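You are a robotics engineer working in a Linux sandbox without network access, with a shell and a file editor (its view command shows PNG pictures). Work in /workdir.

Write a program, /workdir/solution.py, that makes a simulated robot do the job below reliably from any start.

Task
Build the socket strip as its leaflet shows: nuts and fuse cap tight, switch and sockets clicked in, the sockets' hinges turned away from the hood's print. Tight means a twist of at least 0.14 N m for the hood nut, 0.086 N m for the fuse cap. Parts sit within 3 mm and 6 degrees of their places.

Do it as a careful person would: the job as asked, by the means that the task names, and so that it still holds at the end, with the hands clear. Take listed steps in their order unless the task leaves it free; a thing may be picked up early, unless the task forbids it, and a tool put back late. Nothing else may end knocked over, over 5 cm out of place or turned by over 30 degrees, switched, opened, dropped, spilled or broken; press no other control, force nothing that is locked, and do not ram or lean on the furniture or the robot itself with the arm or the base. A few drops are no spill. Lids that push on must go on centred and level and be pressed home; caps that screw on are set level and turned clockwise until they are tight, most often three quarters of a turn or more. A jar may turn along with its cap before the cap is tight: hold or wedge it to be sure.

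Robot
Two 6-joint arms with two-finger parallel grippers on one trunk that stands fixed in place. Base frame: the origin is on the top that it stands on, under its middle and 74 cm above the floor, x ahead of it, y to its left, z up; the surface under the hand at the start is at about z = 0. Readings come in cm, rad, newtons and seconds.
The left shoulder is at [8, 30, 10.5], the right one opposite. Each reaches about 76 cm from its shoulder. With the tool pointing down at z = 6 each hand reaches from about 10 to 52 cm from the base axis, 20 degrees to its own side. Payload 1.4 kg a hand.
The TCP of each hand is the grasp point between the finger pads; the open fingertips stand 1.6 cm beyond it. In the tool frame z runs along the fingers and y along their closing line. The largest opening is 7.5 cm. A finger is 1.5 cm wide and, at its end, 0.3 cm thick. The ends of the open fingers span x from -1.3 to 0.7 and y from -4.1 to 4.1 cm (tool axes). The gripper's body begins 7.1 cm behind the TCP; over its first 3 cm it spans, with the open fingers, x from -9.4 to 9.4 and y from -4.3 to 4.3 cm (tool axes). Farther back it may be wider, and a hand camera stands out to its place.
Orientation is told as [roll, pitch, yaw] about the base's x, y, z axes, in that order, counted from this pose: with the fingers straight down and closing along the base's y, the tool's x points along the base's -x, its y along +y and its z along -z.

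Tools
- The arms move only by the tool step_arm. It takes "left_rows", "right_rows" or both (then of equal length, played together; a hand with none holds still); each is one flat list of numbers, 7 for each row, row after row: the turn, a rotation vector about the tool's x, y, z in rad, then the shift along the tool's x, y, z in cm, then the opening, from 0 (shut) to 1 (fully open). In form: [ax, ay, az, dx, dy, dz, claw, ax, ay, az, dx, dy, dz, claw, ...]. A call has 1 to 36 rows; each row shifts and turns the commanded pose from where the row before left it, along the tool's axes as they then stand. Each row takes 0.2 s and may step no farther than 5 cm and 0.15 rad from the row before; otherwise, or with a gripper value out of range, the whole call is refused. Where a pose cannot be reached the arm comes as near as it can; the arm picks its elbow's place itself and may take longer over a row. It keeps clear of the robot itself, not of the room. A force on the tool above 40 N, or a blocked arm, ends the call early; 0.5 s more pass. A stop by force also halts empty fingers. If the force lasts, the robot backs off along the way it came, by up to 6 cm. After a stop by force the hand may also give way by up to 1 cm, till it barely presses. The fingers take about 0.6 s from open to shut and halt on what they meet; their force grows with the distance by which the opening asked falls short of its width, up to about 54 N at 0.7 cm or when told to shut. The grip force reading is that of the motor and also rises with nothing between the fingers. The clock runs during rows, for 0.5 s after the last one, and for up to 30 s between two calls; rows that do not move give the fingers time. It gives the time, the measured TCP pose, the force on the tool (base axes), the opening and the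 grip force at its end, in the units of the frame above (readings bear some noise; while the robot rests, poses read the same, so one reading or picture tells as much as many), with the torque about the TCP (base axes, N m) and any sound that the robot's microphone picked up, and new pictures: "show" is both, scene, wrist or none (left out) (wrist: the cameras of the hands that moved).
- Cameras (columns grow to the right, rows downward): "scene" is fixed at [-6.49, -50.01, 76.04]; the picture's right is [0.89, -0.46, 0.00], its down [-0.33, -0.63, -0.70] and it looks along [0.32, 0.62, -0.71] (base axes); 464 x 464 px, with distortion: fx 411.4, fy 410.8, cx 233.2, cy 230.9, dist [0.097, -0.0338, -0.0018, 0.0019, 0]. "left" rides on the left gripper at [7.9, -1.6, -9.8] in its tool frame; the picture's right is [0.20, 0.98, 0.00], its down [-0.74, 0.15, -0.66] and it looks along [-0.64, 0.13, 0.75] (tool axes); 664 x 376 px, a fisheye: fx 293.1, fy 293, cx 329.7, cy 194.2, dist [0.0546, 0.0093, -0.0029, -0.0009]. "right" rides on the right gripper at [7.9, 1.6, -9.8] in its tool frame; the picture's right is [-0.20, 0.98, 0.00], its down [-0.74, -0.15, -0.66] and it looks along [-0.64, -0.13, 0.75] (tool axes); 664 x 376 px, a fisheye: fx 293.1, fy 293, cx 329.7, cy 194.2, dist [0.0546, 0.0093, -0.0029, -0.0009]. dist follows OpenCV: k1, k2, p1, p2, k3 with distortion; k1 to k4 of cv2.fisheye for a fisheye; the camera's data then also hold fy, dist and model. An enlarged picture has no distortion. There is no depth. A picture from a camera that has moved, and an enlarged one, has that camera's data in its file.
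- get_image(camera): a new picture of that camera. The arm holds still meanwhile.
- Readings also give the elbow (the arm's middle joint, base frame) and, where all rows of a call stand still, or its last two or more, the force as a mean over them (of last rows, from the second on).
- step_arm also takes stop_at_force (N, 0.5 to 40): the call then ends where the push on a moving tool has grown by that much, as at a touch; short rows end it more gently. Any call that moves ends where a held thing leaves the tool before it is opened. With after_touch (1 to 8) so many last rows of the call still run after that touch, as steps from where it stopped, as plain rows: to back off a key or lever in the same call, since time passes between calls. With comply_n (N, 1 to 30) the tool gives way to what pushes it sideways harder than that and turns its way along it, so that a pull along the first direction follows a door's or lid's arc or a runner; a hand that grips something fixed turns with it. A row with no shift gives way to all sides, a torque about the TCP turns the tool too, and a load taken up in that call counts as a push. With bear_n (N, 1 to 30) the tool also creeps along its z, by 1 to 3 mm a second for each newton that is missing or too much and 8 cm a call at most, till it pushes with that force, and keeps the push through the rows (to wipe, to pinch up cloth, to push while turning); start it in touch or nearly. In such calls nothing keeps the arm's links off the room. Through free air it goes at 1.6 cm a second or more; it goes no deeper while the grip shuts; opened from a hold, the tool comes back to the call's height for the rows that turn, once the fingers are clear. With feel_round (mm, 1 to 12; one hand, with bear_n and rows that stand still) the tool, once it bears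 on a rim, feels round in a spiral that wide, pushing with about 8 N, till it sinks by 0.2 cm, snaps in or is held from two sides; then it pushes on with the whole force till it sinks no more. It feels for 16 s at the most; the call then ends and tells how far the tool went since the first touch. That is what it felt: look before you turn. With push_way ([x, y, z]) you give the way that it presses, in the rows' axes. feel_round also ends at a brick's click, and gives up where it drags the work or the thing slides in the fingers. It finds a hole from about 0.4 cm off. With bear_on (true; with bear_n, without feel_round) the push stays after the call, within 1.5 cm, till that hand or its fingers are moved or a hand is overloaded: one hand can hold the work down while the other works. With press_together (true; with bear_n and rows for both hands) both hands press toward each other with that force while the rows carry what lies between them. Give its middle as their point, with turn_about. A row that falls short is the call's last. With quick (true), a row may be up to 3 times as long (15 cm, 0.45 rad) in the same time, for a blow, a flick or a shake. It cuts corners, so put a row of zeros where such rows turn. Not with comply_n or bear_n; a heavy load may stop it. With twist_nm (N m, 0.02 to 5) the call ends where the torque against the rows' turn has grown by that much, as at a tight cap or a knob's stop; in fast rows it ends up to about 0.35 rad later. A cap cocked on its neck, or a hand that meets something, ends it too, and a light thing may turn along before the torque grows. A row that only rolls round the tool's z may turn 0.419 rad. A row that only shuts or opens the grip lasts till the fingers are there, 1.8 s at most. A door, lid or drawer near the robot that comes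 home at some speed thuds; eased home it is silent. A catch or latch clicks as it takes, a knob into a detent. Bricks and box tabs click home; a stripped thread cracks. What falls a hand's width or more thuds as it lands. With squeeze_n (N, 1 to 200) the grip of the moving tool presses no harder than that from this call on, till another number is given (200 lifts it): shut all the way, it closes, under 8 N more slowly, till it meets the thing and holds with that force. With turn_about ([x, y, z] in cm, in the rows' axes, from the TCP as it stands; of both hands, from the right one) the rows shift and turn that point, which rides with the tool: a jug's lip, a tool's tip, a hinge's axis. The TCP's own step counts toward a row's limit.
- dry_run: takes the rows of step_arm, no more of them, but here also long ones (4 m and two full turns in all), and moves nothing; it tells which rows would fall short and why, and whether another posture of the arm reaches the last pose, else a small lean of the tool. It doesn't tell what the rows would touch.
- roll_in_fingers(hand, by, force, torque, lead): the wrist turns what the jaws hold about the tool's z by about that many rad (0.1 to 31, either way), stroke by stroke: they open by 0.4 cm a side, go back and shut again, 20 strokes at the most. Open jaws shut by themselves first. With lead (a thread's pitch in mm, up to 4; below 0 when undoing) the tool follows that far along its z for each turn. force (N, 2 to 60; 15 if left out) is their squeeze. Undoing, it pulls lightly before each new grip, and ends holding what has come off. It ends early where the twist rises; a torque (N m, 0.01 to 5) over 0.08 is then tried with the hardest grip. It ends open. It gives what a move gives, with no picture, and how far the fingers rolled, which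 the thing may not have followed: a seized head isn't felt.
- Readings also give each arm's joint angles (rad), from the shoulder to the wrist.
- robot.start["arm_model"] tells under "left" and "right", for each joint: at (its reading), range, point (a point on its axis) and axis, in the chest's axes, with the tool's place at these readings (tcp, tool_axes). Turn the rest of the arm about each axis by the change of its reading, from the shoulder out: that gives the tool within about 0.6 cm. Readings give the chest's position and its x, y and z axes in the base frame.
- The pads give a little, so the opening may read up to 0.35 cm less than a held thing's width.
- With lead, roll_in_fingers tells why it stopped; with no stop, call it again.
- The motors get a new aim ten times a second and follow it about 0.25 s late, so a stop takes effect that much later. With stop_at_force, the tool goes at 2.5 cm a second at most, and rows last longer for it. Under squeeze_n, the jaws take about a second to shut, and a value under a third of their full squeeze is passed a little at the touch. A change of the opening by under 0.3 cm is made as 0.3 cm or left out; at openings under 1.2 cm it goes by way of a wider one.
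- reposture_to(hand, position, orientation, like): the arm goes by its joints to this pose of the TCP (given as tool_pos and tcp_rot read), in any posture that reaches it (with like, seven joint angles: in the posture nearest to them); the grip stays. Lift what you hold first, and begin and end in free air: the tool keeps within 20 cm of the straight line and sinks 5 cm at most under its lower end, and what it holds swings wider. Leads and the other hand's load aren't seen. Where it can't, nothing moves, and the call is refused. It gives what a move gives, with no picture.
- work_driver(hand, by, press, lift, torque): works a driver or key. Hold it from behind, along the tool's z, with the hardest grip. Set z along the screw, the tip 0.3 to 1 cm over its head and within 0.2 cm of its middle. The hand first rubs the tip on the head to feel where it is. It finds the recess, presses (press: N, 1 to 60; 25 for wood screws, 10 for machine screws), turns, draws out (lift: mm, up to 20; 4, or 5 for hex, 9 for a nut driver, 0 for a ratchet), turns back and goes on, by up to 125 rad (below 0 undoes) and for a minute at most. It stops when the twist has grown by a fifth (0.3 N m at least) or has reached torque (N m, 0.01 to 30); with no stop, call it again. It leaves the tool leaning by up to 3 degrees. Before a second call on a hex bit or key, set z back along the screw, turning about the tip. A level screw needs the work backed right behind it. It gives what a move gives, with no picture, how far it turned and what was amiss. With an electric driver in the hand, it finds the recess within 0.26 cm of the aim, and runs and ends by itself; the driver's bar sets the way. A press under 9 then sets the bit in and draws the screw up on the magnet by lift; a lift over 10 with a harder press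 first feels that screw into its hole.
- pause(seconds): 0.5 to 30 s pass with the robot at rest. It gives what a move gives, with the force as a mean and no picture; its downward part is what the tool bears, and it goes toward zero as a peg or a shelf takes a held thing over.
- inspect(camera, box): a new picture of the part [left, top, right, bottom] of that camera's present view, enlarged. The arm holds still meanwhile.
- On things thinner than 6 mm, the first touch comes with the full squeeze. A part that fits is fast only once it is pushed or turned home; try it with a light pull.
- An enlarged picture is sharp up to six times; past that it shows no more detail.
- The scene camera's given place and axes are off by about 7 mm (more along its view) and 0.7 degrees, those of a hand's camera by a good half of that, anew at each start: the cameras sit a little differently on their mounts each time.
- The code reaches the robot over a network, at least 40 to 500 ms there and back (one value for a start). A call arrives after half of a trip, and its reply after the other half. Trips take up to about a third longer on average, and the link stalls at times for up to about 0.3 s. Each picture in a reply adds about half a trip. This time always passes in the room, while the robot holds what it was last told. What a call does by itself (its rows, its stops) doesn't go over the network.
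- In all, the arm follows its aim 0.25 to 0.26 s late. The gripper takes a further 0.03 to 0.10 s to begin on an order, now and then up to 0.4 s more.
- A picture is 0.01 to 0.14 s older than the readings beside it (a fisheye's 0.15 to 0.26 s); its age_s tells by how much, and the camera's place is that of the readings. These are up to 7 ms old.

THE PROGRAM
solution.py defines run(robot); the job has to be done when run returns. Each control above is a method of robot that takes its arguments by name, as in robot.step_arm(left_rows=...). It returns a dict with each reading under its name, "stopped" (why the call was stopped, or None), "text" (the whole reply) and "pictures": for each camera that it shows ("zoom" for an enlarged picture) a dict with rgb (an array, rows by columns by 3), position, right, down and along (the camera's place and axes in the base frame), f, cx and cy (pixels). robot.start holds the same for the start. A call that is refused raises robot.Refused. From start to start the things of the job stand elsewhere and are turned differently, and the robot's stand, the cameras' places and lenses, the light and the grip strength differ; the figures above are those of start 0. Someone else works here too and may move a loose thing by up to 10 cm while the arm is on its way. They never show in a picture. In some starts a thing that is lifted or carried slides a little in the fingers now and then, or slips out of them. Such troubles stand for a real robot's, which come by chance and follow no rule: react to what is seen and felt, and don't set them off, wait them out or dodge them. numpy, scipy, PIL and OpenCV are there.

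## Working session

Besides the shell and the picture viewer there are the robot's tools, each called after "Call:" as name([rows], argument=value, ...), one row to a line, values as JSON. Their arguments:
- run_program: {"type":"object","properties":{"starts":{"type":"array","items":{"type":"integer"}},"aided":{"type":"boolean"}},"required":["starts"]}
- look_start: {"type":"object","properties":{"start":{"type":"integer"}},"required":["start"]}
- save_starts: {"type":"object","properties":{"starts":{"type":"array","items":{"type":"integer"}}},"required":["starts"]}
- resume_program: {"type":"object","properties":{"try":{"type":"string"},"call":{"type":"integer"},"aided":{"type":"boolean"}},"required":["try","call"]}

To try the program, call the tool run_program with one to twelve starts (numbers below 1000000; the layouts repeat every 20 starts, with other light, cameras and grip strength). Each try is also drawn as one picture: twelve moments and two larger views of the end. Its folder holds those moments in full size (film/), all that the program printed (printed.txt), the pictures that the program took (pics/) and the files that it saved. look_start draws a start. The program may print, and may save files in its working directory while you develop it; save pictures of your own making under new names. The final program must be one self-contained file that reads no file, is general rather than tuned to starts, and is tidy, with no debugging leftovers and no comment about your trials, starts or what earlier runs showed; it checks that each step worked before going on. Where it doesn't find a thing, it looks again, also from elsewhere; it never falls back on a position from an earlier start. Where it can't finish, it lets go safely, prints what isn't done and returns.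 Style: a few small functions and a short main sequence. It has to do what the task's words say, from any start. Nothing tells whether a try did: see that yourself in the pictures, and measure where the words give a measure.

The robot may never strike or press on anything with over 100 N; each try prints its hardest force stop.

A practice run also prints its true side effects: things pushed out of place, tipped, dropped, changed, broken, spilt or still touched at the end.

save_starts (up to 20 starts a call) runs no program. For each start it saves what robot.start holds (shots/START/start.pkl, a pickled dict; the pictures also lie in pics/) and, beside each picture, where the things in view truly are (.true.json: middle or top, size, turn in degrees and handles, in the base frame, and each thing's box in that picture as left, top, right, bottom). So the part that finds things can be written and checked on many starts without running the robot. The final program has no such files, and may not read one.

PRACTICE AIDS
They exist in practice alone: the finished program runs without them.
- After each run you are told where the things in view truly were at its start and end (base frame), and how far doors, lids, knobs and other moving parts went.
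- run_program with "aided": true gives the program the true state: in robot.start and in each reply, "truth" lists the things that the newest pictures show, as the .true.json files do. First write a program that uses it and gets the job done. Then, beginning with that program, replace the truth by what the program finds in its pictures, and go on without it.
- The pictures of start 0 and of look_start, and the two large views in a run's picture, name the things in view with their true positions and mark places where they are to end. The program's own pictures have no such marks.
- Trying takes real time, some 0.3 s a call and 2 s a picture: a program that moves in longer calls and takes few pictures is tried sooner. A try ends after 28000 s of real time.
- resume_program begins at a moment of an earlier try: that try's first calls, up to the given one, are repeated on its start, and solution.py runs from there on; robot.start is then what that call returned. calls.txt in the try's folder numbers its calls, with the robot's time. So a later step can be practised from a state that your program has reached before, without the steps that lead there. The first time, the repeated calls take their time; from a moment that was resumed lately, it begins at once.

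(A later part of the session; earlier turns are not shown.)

```bash
cd /workdir && cat src/a_geometry.py src/b_solids.py src/c_shapes.py
```

```text
import functools
import itertools
from collections import namedtuple

import cv2
import numpy as np
from scipy.spatial import ConvexHull
from scipy.spatial.transform import Rotation

# ---------------------------------------------------------------- geometry

inv = np.linalg.inv
norm = np.linalg.norm


def pose(position=(0, 0, 0), turn=(0, 0, 0)):
    """A 4 x 4 pose from a position and a rotation vector or matrix."""
    out, turn = np.eye(4), np.asarray(turn, float)
    out[:3, :3] = turn if turn.ndim == 2 else cv2.Rodrigues(turn)[0]
    out[:3, 3] = position
    return out


def shift(x=0.0, y=0.0, z=0.0):
    return pose((x, y, z))


def spin(x=0.0, y=0.0, z=0.0):
    """A turn whose rotation vector is given in degrees."""
    return pose(turn=np.radians([x, y, z]))


def twist(frame):
    """Position and rotation vector of a pose, as six numbers."""
    return np.r_[frame[:3, 3], Rotation.from_matrix(frame[:3, :3]).as_rotvec()]


def apply(frame, points):
    return np.asarray(points, float) @ frame[:3, :3].T + frame[:3, 3]


def heading(frame):
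    return np.degrees(np.arctan2(frame[1, 0], frame[0, 0]))


def wrap(degrees):
    return (degrees + 180) % 360 - 180
# ---------------------------------------------------------------- solid models

Solid = namedtuple("Solid", "points colour hole", defaults=[False])


def box(xs, ys, zs, colour):
    return Solid(np.array(list(itertools.product(xs, ys, zs)), float), colour)


def lathe(profile, colour, at=(0, 0), sides=28):
    """The solid that (radius, height) pairs sweep round an upright axis."""
    angles = np.arange(sides) * 2 * np.pi / sides
    return Solid(np.array([(at[0] + r * np.cos(a), at[1] + r * np.sin(a), z)
                           for r, z in profile for a in angles]), colour)


def disc(radius, zs, colour, at=(0, 0), sides=28):
    return lathe([(radius, z) for z in zs], colour, at, sides)


def moved(frame, solid):
    return solid._replace(points=apply(frame, solid.points))


def hole(solid):
    return solid._replace(hole=True)


def both(value):
    return -value, value


class Shape:
    """Convex solids with their edges and a ray caster. A hole is cut out of the solids before it."""

    def __init__(self, solids):
        self.solids = solids
        self.points = np.vstack([solid.points for solid in solids])
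        planes, owner, edges, first = [], [], [], 0
        for index, solid in enumerate(solids):
            hull = ConvexHull(solid.points)
            faces = hull.equations
            same = (faces[:, :3] @ faces[:, :3].T > 1 - 1e-7).argmax(1)
            kept, face = np.unique(same, return_inverse=True)
            for i, neighbours in enumerate(hull.neighbors):
                for corner, j in enumerate(neighbours):
                    if face[i] < face[j]:
                        ends = first + np.delete(hull.simplices[i], corner)
                        edges.append([*ends, len(planes) + face[i], len(planes) + face[j]])
            planes += list(faces[kept])
            owner += [index] * len(kept)
            first += len(solid.points)
        self.planes, self.owner, self.edges = np.array(planes), np.array(owner), np.array(edges)
        self.starts = np.searchsorted(self.owner, np.arange(len(solids)))
        self.holes = np.array([solid.hole for solid in solids])
        self.colours = np.array([solid.colour for solid in solids], float)

    def cast(self, frame, eye, rays):
        """Depth and shaded colour that each ray from the eye meets, the shape being at frame."""
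        eye, rays = apply(inv(frame), eye), (rays @ frame[:3, :3]).astype(np.float32)
        rate = rays @ self.planes[:, :3].T.astype(np.float32)
        rate[rate == 0] = 1e-9
        depth = -(self.planes @ np.r_[eye, 1]).astype(np.float32) / rate
        enter = np.maximum.reduceat(np.where(rate < 0, depth, 0), self.starts, axis=1)
        leave = np.minimum.reduceat(np.where(rate > 0, depth, 1e6), self.starts, axis=1)
        met, wall = enter.copy(), np.tile(np.arange(len(self.solids)), (len(rays), 1))
        for h in np.flatnonzero(self.holes):
            inside = (met[:, :h] > enter[:, [h]] - 1e-3) & (met[:, :h] < leave[:, [h]])
            met[:, :h], wall[:, :h] = np.where(inside, leave[:, [h]], met[:, :h]), np.where(inside, h, wall[:, :h])
        met[(met > leave - 1e-3) | self.holes] = 1e6
        rows, nearest = np.arange(len(rays)), met.argmin(1)
        met, wall = met[rows, nearest], wall[rows, nearest]
        face = np.where(self.owner == wall[:, None], np.abs(depth - met[:, None]), 1e9).argmin(1)
        upward = np.clip(self.planes[face, :3] @ frame[2, :3], 0, 1)
        return met, self.colours[wall] * (0.62 + 0.38 * upward[:, None])

    def drawn_edges(self, eye):
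        """Point numbers of the edges that are creases or outlines for an eye in the shape's frame."""
        one, other = self.planes[self.edges[:, 2]], self.planes[self.edges[:, 3]]
        sees_one, sees_other = one @ np.r_[eye, 1] > 0, other @ np.r_[eye, 1] > 0
        crease = (one[:, :3] * other[:, :3]).sum(1) < 0.8
        return self.edges[(sees_one != sees_other) | (crease & sees_one), :2]

    def distance(self, points):
        """About how far each point, in the shape's frame, is outside it."""
        heights = np.maximum.reduceat(points @ self.planes[:, :3].T + self.planes[:, 3], self.starts, axis=1)
        return heights[:, ~self.holes].min(1)

    def wire(self):
        """Points along the edges."""
        ends = self.points[self.edges[:, :2]]
        points = [ends[:, 0] + share * (ends[:, 1] - ends[:, 0]) for share in np.linspace(0, 1, 7)]
        return np.unique(np.vstack(points).round(2), axis=0)

    def gap(self, points, most):
        """The least distance of any of the points, if it is under the most."""
        near = ((points > self.points.min(0) - most) & (points < self.points.max(0) + most)).all(1)
        return self.distance(points[near]).min(initial=most)
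# ---------------------------------------------------------------- the shapes of the kit (cm)
# The strip's x runs from the gland's end to the sockets' end; the hood's print is on its -y side.

MAT, GREY, FLOOR = (122, 138, 120), (116, 116, 118), (94, 94, 96)
BLACK, WHITE, STEEL, DARK = (42, 42, 42), (215, 210, 200), (290, 290, 285), (52, 51, 48)
BROWN, GREEN, BLUE, NAVY = (120, 65, 40), (40, 135, 55), (40, 70, 165), (42, 52, 145)
BRASS, ORANGE, RED, YELLOW = (190, 145, 50), (230, 100, 35), (205, 42, 35), (220, 172, 30)
WOOD, GLASS, NICKEL, SHADE = (180, 130, 80), (235, 222, 205), (190, 186, 180), (10, 10, 10)

STUDS, TUBE, SWITCH_X, SOCKET_XS = (-13.0, 14.0), -9.4, -6.2, (-1.4, 4.2, 9.8)
LANES = {"brown": (-2, BROWN), "green": (0, GREEN), "blue": (2, BLUE)}


def base_shape():
    solids = [box((-16.1, 16.05), both(3.25), (0.05, 0.3), FLOOR), box((15.85, 16.15), both(3.35), (0, 0.9), GREY),
              disc(0.7, (0.3, 5.03), BLACK, (TUBE, 0)), disc(0.36, (5.02, 5.032), SHADE, (TUBE, 0), 20)]
    for side in (-1, 1):
        solids += [box(xs, np.multiply(side, ys), zs, GREY) for xs, ys, zs in [
            (both(16.15), (3.05, 3.35), (0, 0.9)), ((-16.15, -15.85), (1.4, 3.35), (0, 0.9)),
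            ((-15.38, -14.62), (1.35, 1.55), (0.3, 2.1)), ((-15.38, -15.19), (1, 1.55), (0.3, 2.1)),
            ((-14.81, -14.62), (1, 1.55), (0.3, 2.1)), ((-7.32, -5.08), (1.95, 2.12), (0.3, 0.8))]]
        solids.append(box((SWITCH_X + 0.95 * side, SWITCH_X + 1.12 * side), both(2.12), (0.3, 0.8), GREY))
    for x in STUDS:
        solids += [disc(0.6, (0.3, 3.78), GREY, (x, 0), 20),
                   lathe([(0.25, 3.78), (0.25, 5.65), (0.12, 5.8)], STEEL, (x, 0), 14)]
    for y, colour in LANES.values():
        solids.append(box((-1, 9.4), (y - 0.3, y + 0.3), (0.29, 0.303), colour))
        for end, wall, mouth in ((-3.81, -3.64, -2.4), (12.21, 12.04, 10.8)):
            solids.append(box((end, wall), (y - 0.52, y + 0.52), (0.3, 0.88), GREY))
            solids += [box((end, mouth), (y + 0.35 * side, y + 0.52 * side), (0.3, 0.88), GREY) for side in (-1, 1)]
    return Shape(solids)


def hood_shape():
    plate = (3.6, 3.8)
    holes = [disc(0.315, plate, NICKEL, (x, 0), 16) for x in STUDS]
    holes += [disc(1.84, plate, NICKEL, (x, 0), 40) for x in SOCKET_XS]
    holes += [disc(0.75, plate, NICKEL, (TUBE, 0), 24), box((-15.8, -15.5), both(0.99), (0, 2.2), NICKEL),
              box((SWITCH_X - 1.04, SWITCH_X + 1.04), both(1.435), plate, NICKEL)]
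    return Shape([box(both(15.5), both(2.7), (0.1, 3.602), (60, 62, 58)),
                  box(both(15.8), both(3), (0, 3.8), WHITE), *map(hole, holes)])


def bar_shape(colour):
    clips = [box((x - 0.38, x + 0.38), both(0.18), (1.1, 1.38), BRASS) for x in (-5.6, 0, 5.6)]
    return Shape([box(both(7.8), both(0.295), (0, 1.1), colour), box(both(7.4), both(0.05), (1.1, 1.25), BRASS), *clips])


def block_shape():
    screws = [lathe([(0.257, 1.47), (0.18, 1.49)], WHITE, (x, y), 12) for x in both(0.4) for y in (-1.21, 0, 1.21)]
    return Shape([box(both(0.893), both(1.895), (0, 1.47), ORANGE), *screws])


def gland_shape():
    turned = [disc(0.89, (0.13, 0.85), BLACK), moved(spin(z=30), disc(1.385, (0.85, 1.75), BLACK, sides=6)),
              lathe([(1.134, 1.75), (1.02, 2.37), (0.63, 2.75)], BLACK)]
    return Shape([box(both(0.13), both(1.29), (0, 2.4), BLACK),
                  *(moved(shift(z=1.2) @ spin(y=-90), solid) for solid in turned)])


def nut_shape():
    return Shape([lathe([(0.99, 0), (1.07, 0.17), (1.07, 1), (0.99, 1.15)], BLACK),
                  disc(0.28, (1.14, 1.152), SHADE, sides=16)])


def cap_shape():
    return Shape([lathe([(0.9, 0), (0.97, 0.1), (0.97, 1.5), (0.9, 1.6)], YELLOW)])


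def fuse_shape():
    return Shape([disc(0.29, (0.65, 2.55), GLASS, sides=16),
                  disc(0.3, (2.55, 3.2), NICKEL, sides=16), disc(0.3, (0, 0.65), NICKEL, sides=16)])


def holder_shape():
    return Shape([box(both(1.78), both(1.78), (0, 1.38), WOOD)])


def switch_shape():
    rocker = [Solid(np.array([(x, y, z) for x in both(0.895) for y, z in ((0, 2), (end, 2), (0, 2.42), (end, top))]), RED)
              for end, top in ((-1.2, 2.43), (1.2, 2.66))]
    return Shape([box(both(0.975), both(1.39), (0, 1.78), BLACK), box(both(1.25), both(1.65), (1.78, 2), BLACK), *rocker])


def socket_shape():
    """The lid's hinge is on the +y side."""
    corners = [disc(0.49, (2.2, 2.52), NAVY, (x, y), 12).points for x in both(2.01) for y in both(2.01)]
    return Shape([Solid(np.vstack(corners), NAVY), disc(1.79, (0.9, 2.2), BLACK),
                  lathe([(2.175, 2.52), (2.175, 3.47), (1.85, 3.6)], NAVY, sides=36),
                  box(both(0.79), (2.03, 2.63), (3.14, 3.5), NAVY), box(both(0.81), (-2.68, -1.9), (3.15, 3.3), NAVY),
                  *(box((0.89 * side, 1.11 * side), (2, 2.62), (2.52, 3.44), NAVY) for side in (-1, 1)),
                  *(hole(disc(0.2, (2.2, 2.52), NAVY, (x, y), 10)) for x in both(1.9) for y in both(1.9))])


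FINGERTIP = 1.6
FINGER = [(FINGERTIP, 0.5, -0.45, 0, 0.33), (-0.825, 0.44, -2.68, 0.055, 0.76), (-5, 0.65, -6.65, 0.39, 2.24)]


@functools.lru_cache(None)
def finger_shape(width):
    """Both fingers in the tool's frame; FINGER lists cuts as z, front x, back x, inner y and outer y."""
    return Shape([Solid(np.array([(x, side * (width / 2 + y), z) for z, front, back, inner, outer in cuts
                                  for x, y in ((front, inner), (front, outer), (back, inner), (back, inner + 0.25))]), DARK)
                  for side in (-1, 1) for cuts in (FINGER[:2], FINGER[1:])])


@functools.lru_cache(None)
def hand_shape(width):
    """The fingers with the gripper's body and camera."""
    fingers = finger_shape(width).solids
    roots = [solid.points[solid.points[:, 2] < -4] for solid in fingers]
    neck = Solid(np.vstack([*roots, box((-9.4, 1), both(4.3), [-7.1], DARK).points]), DARK)
    return Shape([*fingers, neck, box((-9.4, 10.5), both(4.3), (-12, -7.1), DARK)])
```

```bash
cd /workdir && cat src/d_vision.py src/e_arm.py
```

```text
# ---------------------------------------------------------------- fitting shapes to pictures

Body = namedtuple("Body", "shape frame blind", defaults=[False])
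Outline = namedtuple("Outline", "points normals contrast ends along")
Fit = namedtuple("Fit", "frame quality count info")
GOOD = 0.45  # the share of a shape's edges that a picture has to bear out
VIVID = np.float32(2.5 * np.eye(3) - 0.5)  # hue counts for more than brightness, which shadows change


class Picture:
    """An enlarged picture with its pinhole camera."""

    def __init__(self, data, frame):
        self.frame, self.rgb = frame, data["rgb"]
        self.f, self.centre = data["f"], np.array([data["cx"], data["cy"]])
        self.size = np.array(self.rgb.shape[1::-1])
        self.levels = {}

    @property
    def eye(self):
        return self.frame[:3, 3]

    def pixels(self, points):
        seen = apply(inv(self.frame), points)
        return self.centre + self.f * seen[..., :2] / np.maximum(seen[..., 2:], 0.5)

    def rays(self, pixels):
        flat = (pixels - self.centre) / self.f
        return np.c_[flat, np.ones(len(flat))] @ self.frame[:3, :3].T

    def bounds(self, body):
        pixels = self.pixels(apply(body.frame, body.shape.points))
        return np.clip(pixels.min(0) - 20, 0, self.size), np.clip(pixels.max(0) + 20, 0, self.size)

    def holds(self, pixels, margin=4):
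        return ((pixels > margin) & (pixels < self.size - 1 - margin)).all(-1)

    def gradients(self, step=1):
        """Colour steps across and down the picture shrunk by step, in grey levels of a sharp edge."""
        if step not in self.levels:
            smooth = cv2.GaussianBlur(self.rgb @ VIVID, (0, 0), 0.9 * step)[::step, ::step]
            gain = 0.42 * 130 / np.clip(np.median(self.rgb), 70, 190)
            self.levels[step] = [cv2.Sobel(smooth, -1, *way) * np.float32(gain) for way in ((1, 0), (0, 1))]
        return self.levels[step]


def outline(picture, body, others, spacing=5.0, limit=900):
    """Points on a body's visible edges, with the colour step that is expected across each."""
    shape, frame = body.shape, body.frame
    ends = shape.drawn_edges(apply(inv(frame), picture.eye))
    tips = picture.pixels(apply(frame, shape.points[ends]))
    length = np.minimum(norm(tips[:, 1] - tips[:, 0], axis=1), 2500)
    total = np.r_[0, np.cumsum(length)]
    marks = np.arange(spacing / 2, total[-1], spacing)
    edge = np.searchsorted(total, marks) - 1
    ends, along = ends[edge], (marks - total[edge]) / length[edge]
    run = shape.points[ends[:, 1]] - shape.points[ends[:, 0]]
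    points = shape.points[ends[:, 0]] + along[:, None] * run
    pixels = picture.pixels(apply(frame, points))
    depth = apply(inv(picture.frame) @ frame, points)[:, 2]
    keep = np.flatnonzero(picture.holds(pixels) & (depth > 2))
    if len(keep) > 2 * limit:
        keep = keep[np.linspace(0, len(keep) - 1, 2 * limit).astype(int)]
    ends, along, run, points, pixels, depth = (a[keep] for a in (ends, along, run, points, pixels, depth))
    normals = (picture.pixels(apply(frame, points + 1e-3 * run)) - pixels)[:, ::-1] * [1, -1]
    normals /= norm(normals, axis=1, keepdims=True) + 1e-12
    rays = picture.rays(np.vstack([pixels, pixels - 1.5 * normals, pixels + 1.5 * normals]))
    nearest, colour = np.full(len(rays), 1e5), np.tile(np.array(MAT, float), (len(rays), 1))
    for each in [body, *others]:
        met, shade = each.shape.cast(each.frame, picture.eye, rays)
        colour[met < nearest] = np.nan if each.blind else shade[met < nearest]
        nearest = np.minimum(nearest, met)
    _, before, after = colour.reshape(3, -1, 3)
    contrast = np.nan_to_num(after - before) @ VIVID
    seen = (nearest[:len(points)] > depth - 0.04) & (norm(contrast, axis=1) > 24)
    return Outline(*(a[seen] for a in (points, normals, contrast, ends, along)))


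def importance(edges):
    return np.minimum(norm(edges.contrast, axis=1) / 150, 1)


def agreement(step, expected):
    """How well a measured colour step bears out an edge of the expected size, from 0 to 1."""
    return np.tanh(np.maximum(step, 0) / (10 + 0.25 * expected)) ** 2


def edge_offsets(picture, frame, edges, reach):
    """Offsets and strengths of the matching colour steps across each outline point."""
    offsets = np.arange(-reach - 1, reach + 2, dtype=float)
    pixels = picture.pixels(apply(frame, edges.points))
    grid = (pixels[:, None] + offsets[:, None] * edges.normals[:, None]).astype(np.float32)
    across, down = (cv2.remap(g, grid, None, cv2.INTER_LINEAR) for g in picture.gradients(1))
    steps = across * edges.normals[:, None, :1] + down * edges.normals[:, None, 1:]
    size = norm(edges.contrast, axis=1, keepdims=True)
    profile = np.einsum("nsc,nc->ns", steps, edges.contrast / size)
    low, mid, high = profile[:, :-2], profile[:, 1:-1], profile[:, 2:]
    peak = (mid > low) & (mid >= high)
    fine = np.where(peak, 0.5 * (low - high) / np.minimum(low - 2 * mid + high, -1e-6), 0)
    return offsets[1:-1] + fine, peak * agreement(mid, size)


def edge_rates(picture, frame, edges):
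    """Pixels that each outline point moves across its edge for a twist of the body in its own frame."""
    relative = inv(picture.frame) @ frame
    seen = apply(relative, edges.points)
    inward = -(edges.normals * seen[:, :2]).sum(1) / seen[:, 2]
    pull = (np.c_[edges.normals, inward] * picture.f / seen[:, 2:]) @ relative[:3, :3]
    return np.c_[pull, np.cross(edges.points, pull)]


def nearest_edges(offsets, strength, moved_by, width):
    """For each outline point, the way to the edge that most likely is its own, and the trust in it."""
    gaps = offsets - moved_by[:, None]
    weight = strength * np.exp(-0.5 * (gaps / width) ** 2)
    total = weight.sum(1)
    return (weight * gaps).sum(1) / (total + 1e-9), total / (total + 0.25)


def leeway(shifts, turns):
    """The covariance of a pose that may be off by so many cm and degrees along and about its axes."""
    return np.diag(np.r_[np.ones(3) * shifts, np.ones(3) * np.radians(turns)] ** 2)


def refine(picture, body, others, prior, spread, reaches=(12, 6, 3)):
    """Fit a body to the picture's edges; spread is the covariance of its pose about the prior."""
    frame, stiffness = body.frame, inv(spread)
    for reach in reaches:
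        edges = outline(picture, body._replace(frame=frame), others)
        if len(edges.points) < 8:
            return Fit(frame, 0.0, 0, stiffness)
        offsets, strength = edge_offsets(picture, frame, edges, reach)
        rates, step = edge_rates(picture, frame, edges), np.zeros(6)
        drift = twist(inv(prior) @ frame)
        for width in np.geomspace(0.6 * reach, max(0.2 * reach, 0.8), 6):
            gaps, trust = nearest_edges(offsets, strength, rates @ step, width)
            weight = trust * importance(edges) / (8 * (0.3 + 0.2 * width) ** 2)
            info = rates.T @ (weight[:, None] * rates) + stiffness
            step += np.linalg.solve(info, rates.T @ (weight * gaps) - stiffness @ (drift + step))
        frame = frame @ pose(step[:3], step[3:])
    near = np.exp(-0.5 * ((offsets - (rates @ step)[:, None]) / 1.6) ** 2)
    return Fit(frame, np.average((strength * near).max(1), weights=importance(edges)), len(near), info)


def slide(picture, body, others, reach, step=3):
    """The frame that the best shift across the picture, by up to reach cm, gives a body, and its score."""
    edges = outline(picture, body, others, spacing=2.0 * step, limit=200)
    if len(edges.points) < 8:
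        return 0.0, body.frame
    points = apply(body.frame, edges.points)
    depth = np.median(apply(inv(picture.frame), points)[:, 2])
    span = int(reach * picture.f / depth / step) + 1
    field = np.pad(np.dstack(picture.gradients(step)), ((span, span + 1), (span, span + 1), (0, 0)))
    size = norm(edges.contrast, axis=1)
    weight = importance(edges)
    probes = (edges.normals[:, :, None] * (edges.contrast / size[:, None])[:, None]).reshape(-1, 6)
    score = np.zeros((2 * span + 1,) * 2, np.float32)
    corners = np.round(picture.pixels(points) / step).astype(int)
    for (u, v), probe, expected, w in zip(corners, probes.astype(np.float32), size, weight):
        score += w * agreement(field[v:v + 2 * span + 1, u:u + 2 * span + 1] @ probe, np.float32(expected))
    v, u = np.unravel_index(score.argmax(), score.shape)
    way = picture.frame[:3, :2] @ (np.array([u, v]) - span) * step * depth / picture.f
    return score.max() / weight.sum(), shift(*way) @ body.frame
# ---------------------------------------------------------------- arms

JOINTS = [0, 1, 3, 4, 5, 6]
DOWN = spin(y=180)
WIDEST = 7.5
DRAG = np.array([0.0045, 0.012, 0.0085, 0.006, 0.005, 0.005])  # rad by which friction keeps each joint behind
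STIFFNESS = np.array([80, 80, 80, 10, 10, 10]) * 100  # N cm per rad


class Failure(Exception):
    """A step did not work."""


def pointing(position, yaw=0.0, tilt=0.0):
    """A tool pose with the fingers down, facing yaw, and tilted forward by tilt."""
    return shift(*position) @ spin(z=yaw) @ spin(y=-tilt) @ DOWN


class Chain:
    """The kinematics of one arm: a swivel, three joints in an upright plane, and a wrist that leans and rolls."""

    def __init__(self, start, hand):
        model, chest = start["arm_model"][hand], np.array(start["chest position"])
        self.zero, self.points, self.axes = (np.array(model[key])[JOINTS] for key in ("at", "point", "axis"))
        self.points = self.points + chest
        self.axes /= norm(self.axes, axis=1, keepdims=True)
        self.low, self.high = np.array(model["range"])[JOINTS].T
        self.home = pose(model["tcp"] + chest, Rotation.from_matrix(np.transpose(model["tool_axes"])).as_matrix())
        self.foot = self.points[0] * [1, 1, 0]
        lean, roll = apply(inv(self.home), self.points[4:])
        self.wrist = np.r_[roll[:2], lean[2]]
        self.links = norm(np.diff([*self.points[1:4], apply(self.home, self.wrist)], axis=0), axis=1)
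        self.shoulder = complex(self.points[1, 2], norm((self.points[1] - self.foot)[:2]))
        self.signs = np.sign(self.axes[range(6), [2, 1, 1, 1, 0, 2]])
        self.datum = self.zero - self.signs * self.bends(self.home)

    def motion(self, angles):
        """The tool's pose and how each joint shifts and turns it."""
        turn, offset, axes, points = np.eye(3), np.zeros(3), np.zeros((6, 3)), np.zeros((6, 3))
        for i, angle in enumerate(angles - self.zero):
            axes[i], points[i] = turn @ self.axes[i], turn @ self.points[i] + offset
            turn = turn @ cv2.Rodrigues(self.axes[i] * angle)[0]
            offset = points[i] - turn @ self.points[i]
        frame = pose(offset, turn) @ self.home
        return frame, np.vstack([np.cross(axes, frame[:3, 3] - points).T, axes.T])

    def tool(self, angles):
        return self.motion(angles)[0]

    def bends(self, frame):
        """The angles between the links that put the tool at the frame; not numbers if it is too far."""
        x, y, z = apply(frame, self.wrist) - self.foot
        swivel = np.arctan2(y, x)
        turn = pose(turn=(0, 0, -swivel)) @ frame @ DOWN
        pitch, lean, roll = np.arctan2(turn[0, 2], turn[2, 2]), -np.arcsin(turn[1, 2]), np.arctan2(*turn[1, :2])
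        upper, fore, hand = self.links
        span = complex(z, np.hypot(x, y)) + hand * np.exp(1j * pitch) - self.shoulder
        cosine = (abs(span) ** 2 - upper ** 2 - fore ** 2) / (2 * upper * fore)
        elbow = np.arccos(cosine) if abs(cosine) < 0.98 else np.nan
        rise = np.angle(span) - np.angle(upper + fore * np.exp(1j * elbow))
        return np.array([swivel, rise, elbow, pitch - rise - elbow, lean, roll])

    def solve(self, frame):
        return self.datum + self.signs * self.bends(frame)

    def polish(self, frame, angles):
        """Bring angles that nearly give the frame right onto it."""
        now, rates = self.motion(angles)
        miss = np.r_[frame[:3, 3] - now[:3, 3], cv2.Rodrigues(frame[:3, :3] @ now[:3, :3].T)[0].ravel()]
        return angles + np.linalg.solve(rates, miss)


class Arm:
    """One arm with its camera. Its error, six joint offsets and a shift, is found by looking."""

    def __init__(self, robot, hand):
        self.robot, self.hand, self.chain = robot, hand, Chain(robot.start, hand)
        self.lens = robot.start["pictures"][hand]
        self.error, self.opening, self.load, self.grip = np.zeros(9), WIDEST, None, None
        self.note(robot.start)
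        self.aim, self.command = self.read, self.tool
        axes = Rotation.from_matrix(np.transpose([self.lens[key] for key in ("right", "down", "along")]))
        self.mount = inv(self.tool) @ pose(self.lens["position"], axes.as_matrix())

    def note(self, reply):
        self.reply = reply
        turn = Rotation.from_euler("xyz", self.reading("tcp_rot")).as_matrix()
        frame = pose(self.reading("tool_pos"), turn) @ DOWN
        self.read = self.chain.polish(frame, np.array(self.reading("joint angles"))[JOINTS])

    def reading(self, name):
        return self.reply[f"{self.hand}_{name}"]

    def tool_at(self, angles):
        """Where the tool truly is at these readings."""
        return shift(*self.error[6:]) @ self.chain.tool(angles + self.error[:6])

    @property
    def tool(self):
        return self.tool_at(self.read)

    @property
    def width(self):
        return self.reading("gripper_width")

    def solve(self, frame):
        """The readings at which the tool is truly at the frame."""
        frame = shift(*-self.error[6:]) @ frame
        return self.chain.polish(frame, self.chain.solve(frame)) - self.error[:6]

    def room(self, frame):
        """By how many rad the joints stay within their limits with the tool at the frame."""
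        angles = self.chain.solve(shift(*-self.error[6:]) @ frame) - self.error[:6]
        room = np.minimum(angles - self.chain.low, self.chain.high - angles).min()
        return -1.0 if np.isnan(room) else room

    def rows(self, route, pace=1.0):
        """Rows, rounded as the robot takes them, through a list of joint angles, and the pose that they command."""
        rows, begin, command = [], self.aim, self.command
        for goal in np.clip(route, self.chain.low + 0.003, self.chain.high - 0.003):
            for count in itertools.count(max(1, int(np.abs(goal - begin).max() / 0.2 / pace))):
                frames = [self.chain.tool(angles) for angles in np.linspace(begin, goal, count + 1)]
                steps = [twist(inv(a) @ b) for a, b in zip(frames, frames[1:])]
                if max(max(norm(step[:3]) / 4.8, norm(step[3:]) / 0.148) for step in steps) < pace:
                    break
            for frame in frames[1:]:
                step = twist(inv(command) @ frame)
                way, turn = step[:3].round(2), step[3:].round(4)
                rows.append([*turn, *way, self.opening / WIDEST])
                command = command @ pose(way, turn)
            begin = goal
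        return np.array(rows), command

    def allows(self, route):
        """Whether the robot can follow the route without meeting itself."""
        rows = self.rows(route, pace=3)[0]
        return "fall short" not in self.robot.dry_run(**{self.hand + "_rows": rows.ravel().tolist()})["text"]

    def reset_aim(self):
        """Tell the arm to stay where it is, so that its aim is known again."""
        self.aim, self.command = self.read, self.chain.tool(self.read)
        self.note(self.robot.reposture_to(hand=self.hand, position=self.reading("tool_pos"),
                                          orientation=self.reading("tcp_rot")))

    def play(self, route, pace=1.0, **options):
        """Follow the route; returns whether it ran to its end."""
        rows, self.command = self.rows(route, pace)
        self.aim = np.clip(route[-1], self.chain.low + 0.003, self.chain.high - 0.003)
        for first in range(0, len(rows), 36):
            self.note(self.robot.step_arm(**{self.hand + "_rows": rows[first:first + 36].ravel().tolist()}, **options))
            if self.reply["stopped"] or "out of reach" in self.reply["text"]:
                self.reset_aim()
                return False
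        return True

    def picture(self, point, radius):
        """An enlarged picture of what lies within the radius round a point."""
        seen = apply(inv(self.tool @ self.mount), point)
        lens = self.lens
        matrix = np.array([[lens["f"], 0, lens["cx"]], [0, lens["fy"], lens["cy"]], [0, 0, 1]])
        middle = cv2.fisheye.projectPoints(seen[None, None], np.zeros(3), np.zeros(3), matrix, np.array(lens["dist"]))[0]
        half = np.clip(lens["f"] * np.arctan(radius / norm(seen)), 56, 230) * np.array([1, 0.5])
        middle = np.clip(middle.ravel(), half, lens["rgb"].shape[1::-1] - half)
        reply = self.robot.inspect(camera=self.hand, box=np.r_[middle - half, middle + half].astype(int).tolist())
        return HandPicture(self, reply["pictures"]["zoom"])


class HandPicture(Picture):
    """A picture from a hand's camera, whose place follows the arm's calibration."""

    def __init__(self, arm, data):
        super().__init__(data, None)
        self.arm, self.read, self.width = arm, arm.read, round(arm.width, 1)
        self.update()

    def update(self):
        self.tool = self.arm.tool_at(self.read)
        self.frame = self.tool @ self.arm.mount
        self.fingers = Body(finger_shape(self.width), self.tool, blind=True)
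```

```bash
cd /workdir && cat src/f_parts.py src/g_scene.py src/h_motion.py
```

```text
# ---------------------------------------------------------------- the parts and where they are


class Part:
    """A part of the kit. It is at frame; seat is its place on the strip, and it looks the same each symmetry degrees."""

    def __init__(self, kind, shape, symmetry, seat=None, name=None):
        self.kind, self.name, self.shape, self.symmetry, self.seat = kind, name or kind, shape, symmetry, seat
        self.low, self.high = shape.points.min(0), shape.points.max(0)
        self.radius = norm(shape.points[:, :2], axis=1).max()
        self.frame = None

    @property
    def body(self):
        return Body(self.shape, self.frame)

    @property
    def middle(self):
        return apply(self.frame, (self.low + self.high) / 2)


def kit():
    """The parts in the order in which the leaflet puts them on the base."""
    bars = [Part("bar", bar_shape(colour), 180, shift(4.2, y, 0.3), f"{name} bar") for name, (y, colour) in LANES.items()]
    return [*bars,
            Part("gland", gland_shape(), 360, shift(-15, 0, 0.3)),
            Part("block", block_shape(), 180, shift(SWITCH_X, 0, 0.3)),
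            Part("hood", hood_shape(), 360, shift(z=0.3)),
            *(Part("nut", nut_shape(), 0, shift(x, 0, 4.1)) for x in STUDS),
            Part("fuse", fuse_shape(), 0, shift(TUBE, 0, 2.0)),
            Part("cap", cap_shape(), 0, shift(TUBE, 0, 4.1)),
            Part("switch", switch_shape(), 360, shift(SWITCH_X, 0, 2.32)),
            *(Part("socket", socket_shape(), 360, shift(x, 0, 1.9)) for x in SOCKET_XS)]


def flat(frame):
    return shift(*frame[:2, 3]) @ spin(z=heading(frame))


class Calibration:
    """A Kalman filter over the arms' errors and the places of the parts that lie on the table."""

    def __init__(self, arms, parts):
        self.arms = arms
        self.rows = {arm: slice(9 * i, 9 * i + 9) for i, arm in enumerate(arms)}
        self.rows.update({part: slice(18 + 3 * i, 21 + 3 * i) for i, part in enumerate(parts)})
        self.spread = np.zeros((18 + 3 * len(parts),) * 2)
        self.last = {arm: arm.read for arm in arms}
        for arm in arms:
            # In the posture that an arm starts in, its offsets turn the tool but hardly shift it.
            causes = np.eye(9)
            causes[6:, :6] = -arm.chain.motion(arm.read)[1][:3]
            causes *= [0.01, 0.02, 0.025, 0.06, 0.03, 0.04, 0.3, 0.2, 0.25]
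            self.spread[self.rows[arm], self.rows[arm]] = causes @ causes.T
        for part in parts:
            self.forget(part)

    def forget(self, part, distance=1.0, degrees=8.0):
        rows = self.rows[part]
        self.spread[rows], self.spread[:, rows] = 0, 0
        self.spread[rows, rows] = np.diag(np.square([distance, distance, np.radians(degrees)]))

    def expect(self, picture, part):
        """How the part's pose as seen changes with the filter's numbers, and that pose's covariance."""
        arm = picture.arm
        own = self.rows[arm].start + np.arange(6)
        self.spread[own, own] += 0.002 ** 2 * np.minimum(norm(picture.read - self.last[arm]), 1)
        self.last[arm] = picture.read
        motion = arm.chain.motion(picture.read + arm.error[:6])[1]
        shifts = motion[:3] + np.cross(motion[3:].T, part.frame[:3, 3] - picture.tool[:3, 3]).T
        back = part.frame[:3, :3].T
        rates = np.zeros((6, len(self.spread)))
        rates[:, self.rows[arm]] = -np.block([[back @ shifts, back], [back @ motion[3:], np.zeros((3, 3))]])
        rates[[0, 1, 5], self.rows[part]] = np.eye(3)
        ray = np.r_[apply(inv(part.frame), picture.eye) * 0.015 / part.radius, 0, 0, 0]
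        return rates, rates @ self.spread @ rates.T + np.outer(ray, ray) + leeway(0.06, 0.2 + 1 / part.radius)

    def learn(self, picture, part, fit):
        rates, spread = self.expect(picture, part)
        gain = self.spread @ rates.T @ inv(spread)
        change = gain @ twist(inv(part.frame) @ fit.frame)
        self.spread -= gain @ (spread - inv(fit.info)) @ gain.T
        for thing, rows in self.rows.items():
            if thing in self.arms:
                thing.error = thing.error + change[rows]
            elif thing.frame is not None:
                thing.frame = thing.frame @ pose([*change[rows][:2], 0], [0, 0, change[rows][2]])
        picture.update()


def find_fingers(picture):
    """Correct the place of a hand's camera by where the fingers show in its picture."""
    fingers = picture.fingers._replace(blind=False)
    _, frame = slide(picture, fingers, [], 1.3)
    fit = refine(picture, fingers._replace(frame=frame), [], frame, leeway(0.6, 0.3), (20, 12, 6, 3))
    if fit.quality > 0.4:
        picture.arm.mount = inv(fit.frame) @ picture.frame
    return fit.quality
# ---------------------------------------------------------------- looking


class Scene:
    """What is known of the arms and the parts. Parts that are seated become one shape with the strip."""

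    def __init__(self, robot):
        self.robot = robot
        self.arms = [Arm(robot, hand) for hand in ("left", "right")]
        self.strip, self.holder = Part("base", base_shape(), 360), Part("holder", holder_shape(), 90)
        self.kit = kit()
        self.parts = [self.strip, self.holder, *self.kit]
        self.calibration = Calibration(self.arms, self.parts)
        self.seated = []

    def lying(self, but=None):
        """The parts that are known to be on the table."""
        held = [arm.load for arm in self.arms]
        return [part for part in self.parts if part.frame is not None and part is not but and part not in held]

    def seat(self, part):
        self.seated.append(part)
        part.frame = None
        solids = [moved(each.seat, solid) for each in self.seated for solid in each.shape.solids]
        self.strip.shape = Shape(solids + base_shape().solids)

    def around(self, picture, body):
        """The bodies that may hide a body in the picture, or show behind it."""
        arm = picture.arm
        bodies = [part.body for part in self.lying()]
        if arm.load:
            bodies.append(Body(arm.load.shape, picture.tool @ arm.grip))
        low, high = picture.bounds(body)
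        near = [picture.fingers]
        for other in bodies:
            first, last = picture.bounds(other)
            if other.shape is not body.shape and (first < high).all() and (last > low).all():
                near.append(other)
        return near

    def match(self, picture, body, spread):
        """Fit a body whose pose has this covariance: roughly first if it may be far off."""
        others, prior = self.around(picture, body), body.frame
        reach = 2.5 * np.sqrt(np.diag(spread)[:3].max())
        if reach > 0.6:
            body = body._replace(frame=slide(picture, body, others, min(reach, 4))[1])
        return refine(picture, body, others, prior, spread, (20, 12, 6, 3))

    def measure(self, picture, part):
        """Fit a part on the table; a good fit corrects its place and the arm's error."""
        fit = self.match(picture, part.body, self.calibration.expect(picture, part)[1])
        seen = inv(picture.tool) @ fit.frame
        if fit.quality > GOOD:
            self.calibration.learn(picture, part, fit)
        return fit._replace(frame=picture.tool @ seen)

    def measure_load(self, picture, spread):
        """Fit the part in the hand; a good fit corrects the grip."""
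        arm = picture.arm
        fit = self.match(picture, Body(arm.load.shape, picture.tool @ arm.grip), spread)
        if fit.quality > GOOD:
            arm.grip = inv(picture.tool) @ fit.frame
        return fit

    def look(self, arm, part, extra=1.5):
        return self.measure(arm.picture(part.middle, part.radius + extra), part)
# ---------------------------------------------------------------- moving

CRUISE = 7.5  # the height at which fingertips and loads cross the table
ROOM = 0.04  # rad that joints keep from their limits


def lowest(arm, frame):
    """The height of the lowest point of the hand and its load with the tool at the frame."""
    points = hand_shape(round(arm.opening, 1)).points
    if arm.load:
        points = np.vstack([points, apply(arm.grip, arm.load.shape.points)])
    return apply(frame, points)[:, 2].min()


def raised(arm, frame, height=CRUISE):
    """The frame lifted till all is above the height, and leaned outward as far as the joints need it."""
    x, y, _ = frame[:3, 3] - arm.chain.foot
    axis = np.array([y, -x, 0]) / np.hypot(x, y)
    for inward, lean in itertools.product((0, 3, 6), np.radians(np.arange(0, 50, 2))):
        leaned = pose(frame[:3, 3] + inward * np.cross(axis, [0, 0, 1]), pose(turn=axis * lean)[:3, :3] @ frame[:3, :3])
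        leaned = shift(z=max(height - lowest(arm, leaned), 0)) @ leaned
        if arm.room(leaned) > ROOM / 2:
            return leaned
    raise Failure("the arm cannot rise there")


def straight(arm, start, end, step=2.5):
    """Joint angles along the straight way between two frames."""
    way = twist(inv(start) @ end)
    count = 1 + int(max(norm(way[:3]) / step, norm(way[3:]) / 0.14))
    route = [arm.solve(start @ pose(*np.split(way * share / count, 2))) for share in range(1, count + 1)]
    return [angles for angles in route if np.isfinite(angles).all()]


def leading(arm, route):
    """The route with its end pushed on by as much as friction keeps the joints back."""
    before = [arm.read, *route][-2]
    return [*route[:-1], route[-1] + DRAG * np.tanh((route[-1] - before) / 0.003)]


def upright_way(arm, frame):
    """Joint angles from the frame straight up, as far as the joints allow, and on to the height for crossing."""
    top = raised(arm, frame)
    rungs = [shift(z=z) @ frame for z in np.arange(0, min(top[2, 3] - frame[2, 3], 4.6), 1.5)]
    rungs = [frame, *itertools.takewhile(lambda rung: arm.room(rung) > 0, rungs[1:])]
    return [*map(arm.solve, rungs), *straight(arm, rungs[-1], top)]


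def way_to(arm, frame):
    """The route up, across the table and down to the frame."""
    up, down = upright_way(arm, arm.tool), upright_way(arm, frame)[::-1]
    between = np.linspace(up[-1], down[0], 2 + int(np.abs(up[-1] - down[0]).max() / 0.4))[1:-1]
    return [*up[1:], *(arm.solve(raised(arm, arm.tool_at(angles), CRUISE - 0.5)) for angles in between), *down]


def travel(arm, frame):
    route = leading(arm, way_to(arm, frame))
    if not arm.play([*route, route[-1]]):
        raise Failure("the arm was stopped on its way")


def move(arm, frame, step=2.5, **options):
    return arm.play(leading(arm, straight(arm, arm.tool, frame, step)), **options)


def shaking(route, first, last, shoulder=1.0):
    """The route with a shake on it that frees the joints from friction; its size goes from first to last."""
    sizes = np.linspace(first, last, len(route)) * (-1) ** np.arange(len(route))
    return [*(np.array(route) + sizes[:, None] * DRAG * [1, shoulder, -1, 1, 1, 1]), route[-1]]


def settle(arm, frame, tolerance=0.08, tries=3):
    """Bring the tool right to the frame."""
    goal = aim = arm.solve(frame)
    for _ in range(tries):
        miss = twist(inv(frame) @ arm.tool)
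        if norm(miss[:2]) < tolerance and abs(miss[2]) < 2 * tolerance and norm(miss[3:]) < 0.01:
            break
        arm.play(shaking([aim] * 8, 1.8, 0.6))
        aim = aim + 0.5 * (goal - arm.read)


def ease_up(arm, height):
    """Rise straight up with the joints kept free, so that the hand does not swerve."""
    arm.play(shaking(straight(arm, arm.tool, shift(z=height) @ arm.tool, 0.35), 1.2, 1.2))


def press(arm, point, force):
    """Push down on a point with the force, and let up again."""
    motion = arm.chain.motion(arm.read + arm.error[:6])[1]
    push = np.array([0, 0, -force])
    strain = motion.T @ np.r_[push, np.cross(point - arm.tool[:3, 3], push)] / STIFFNESS
    arm.play([arm.read + share * strain for share in (0.2, 0.4, 0.6, 0.8, 1, 1, 1)])
    heard = arm.reply["text"]
    arm.play([arm.read + share * strain for share in (0.6, 0.3, 0)])
    return heard


def set_fingers(arm, opening, **options):
    arm.opening = opening
    arm.play([arm.aim], **options)


def park(arm):
    """Fold the arm up, out of the other's way."""
    side = np.sign(arm.chain.foot[1])
    spot = pointing(arm.chain.foot + [21, 5 * side, 21], 13 * side, 30)
    if norm((arm.tool - spot)[:3, 3]) > 4:
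        travel(arm, spot)
```

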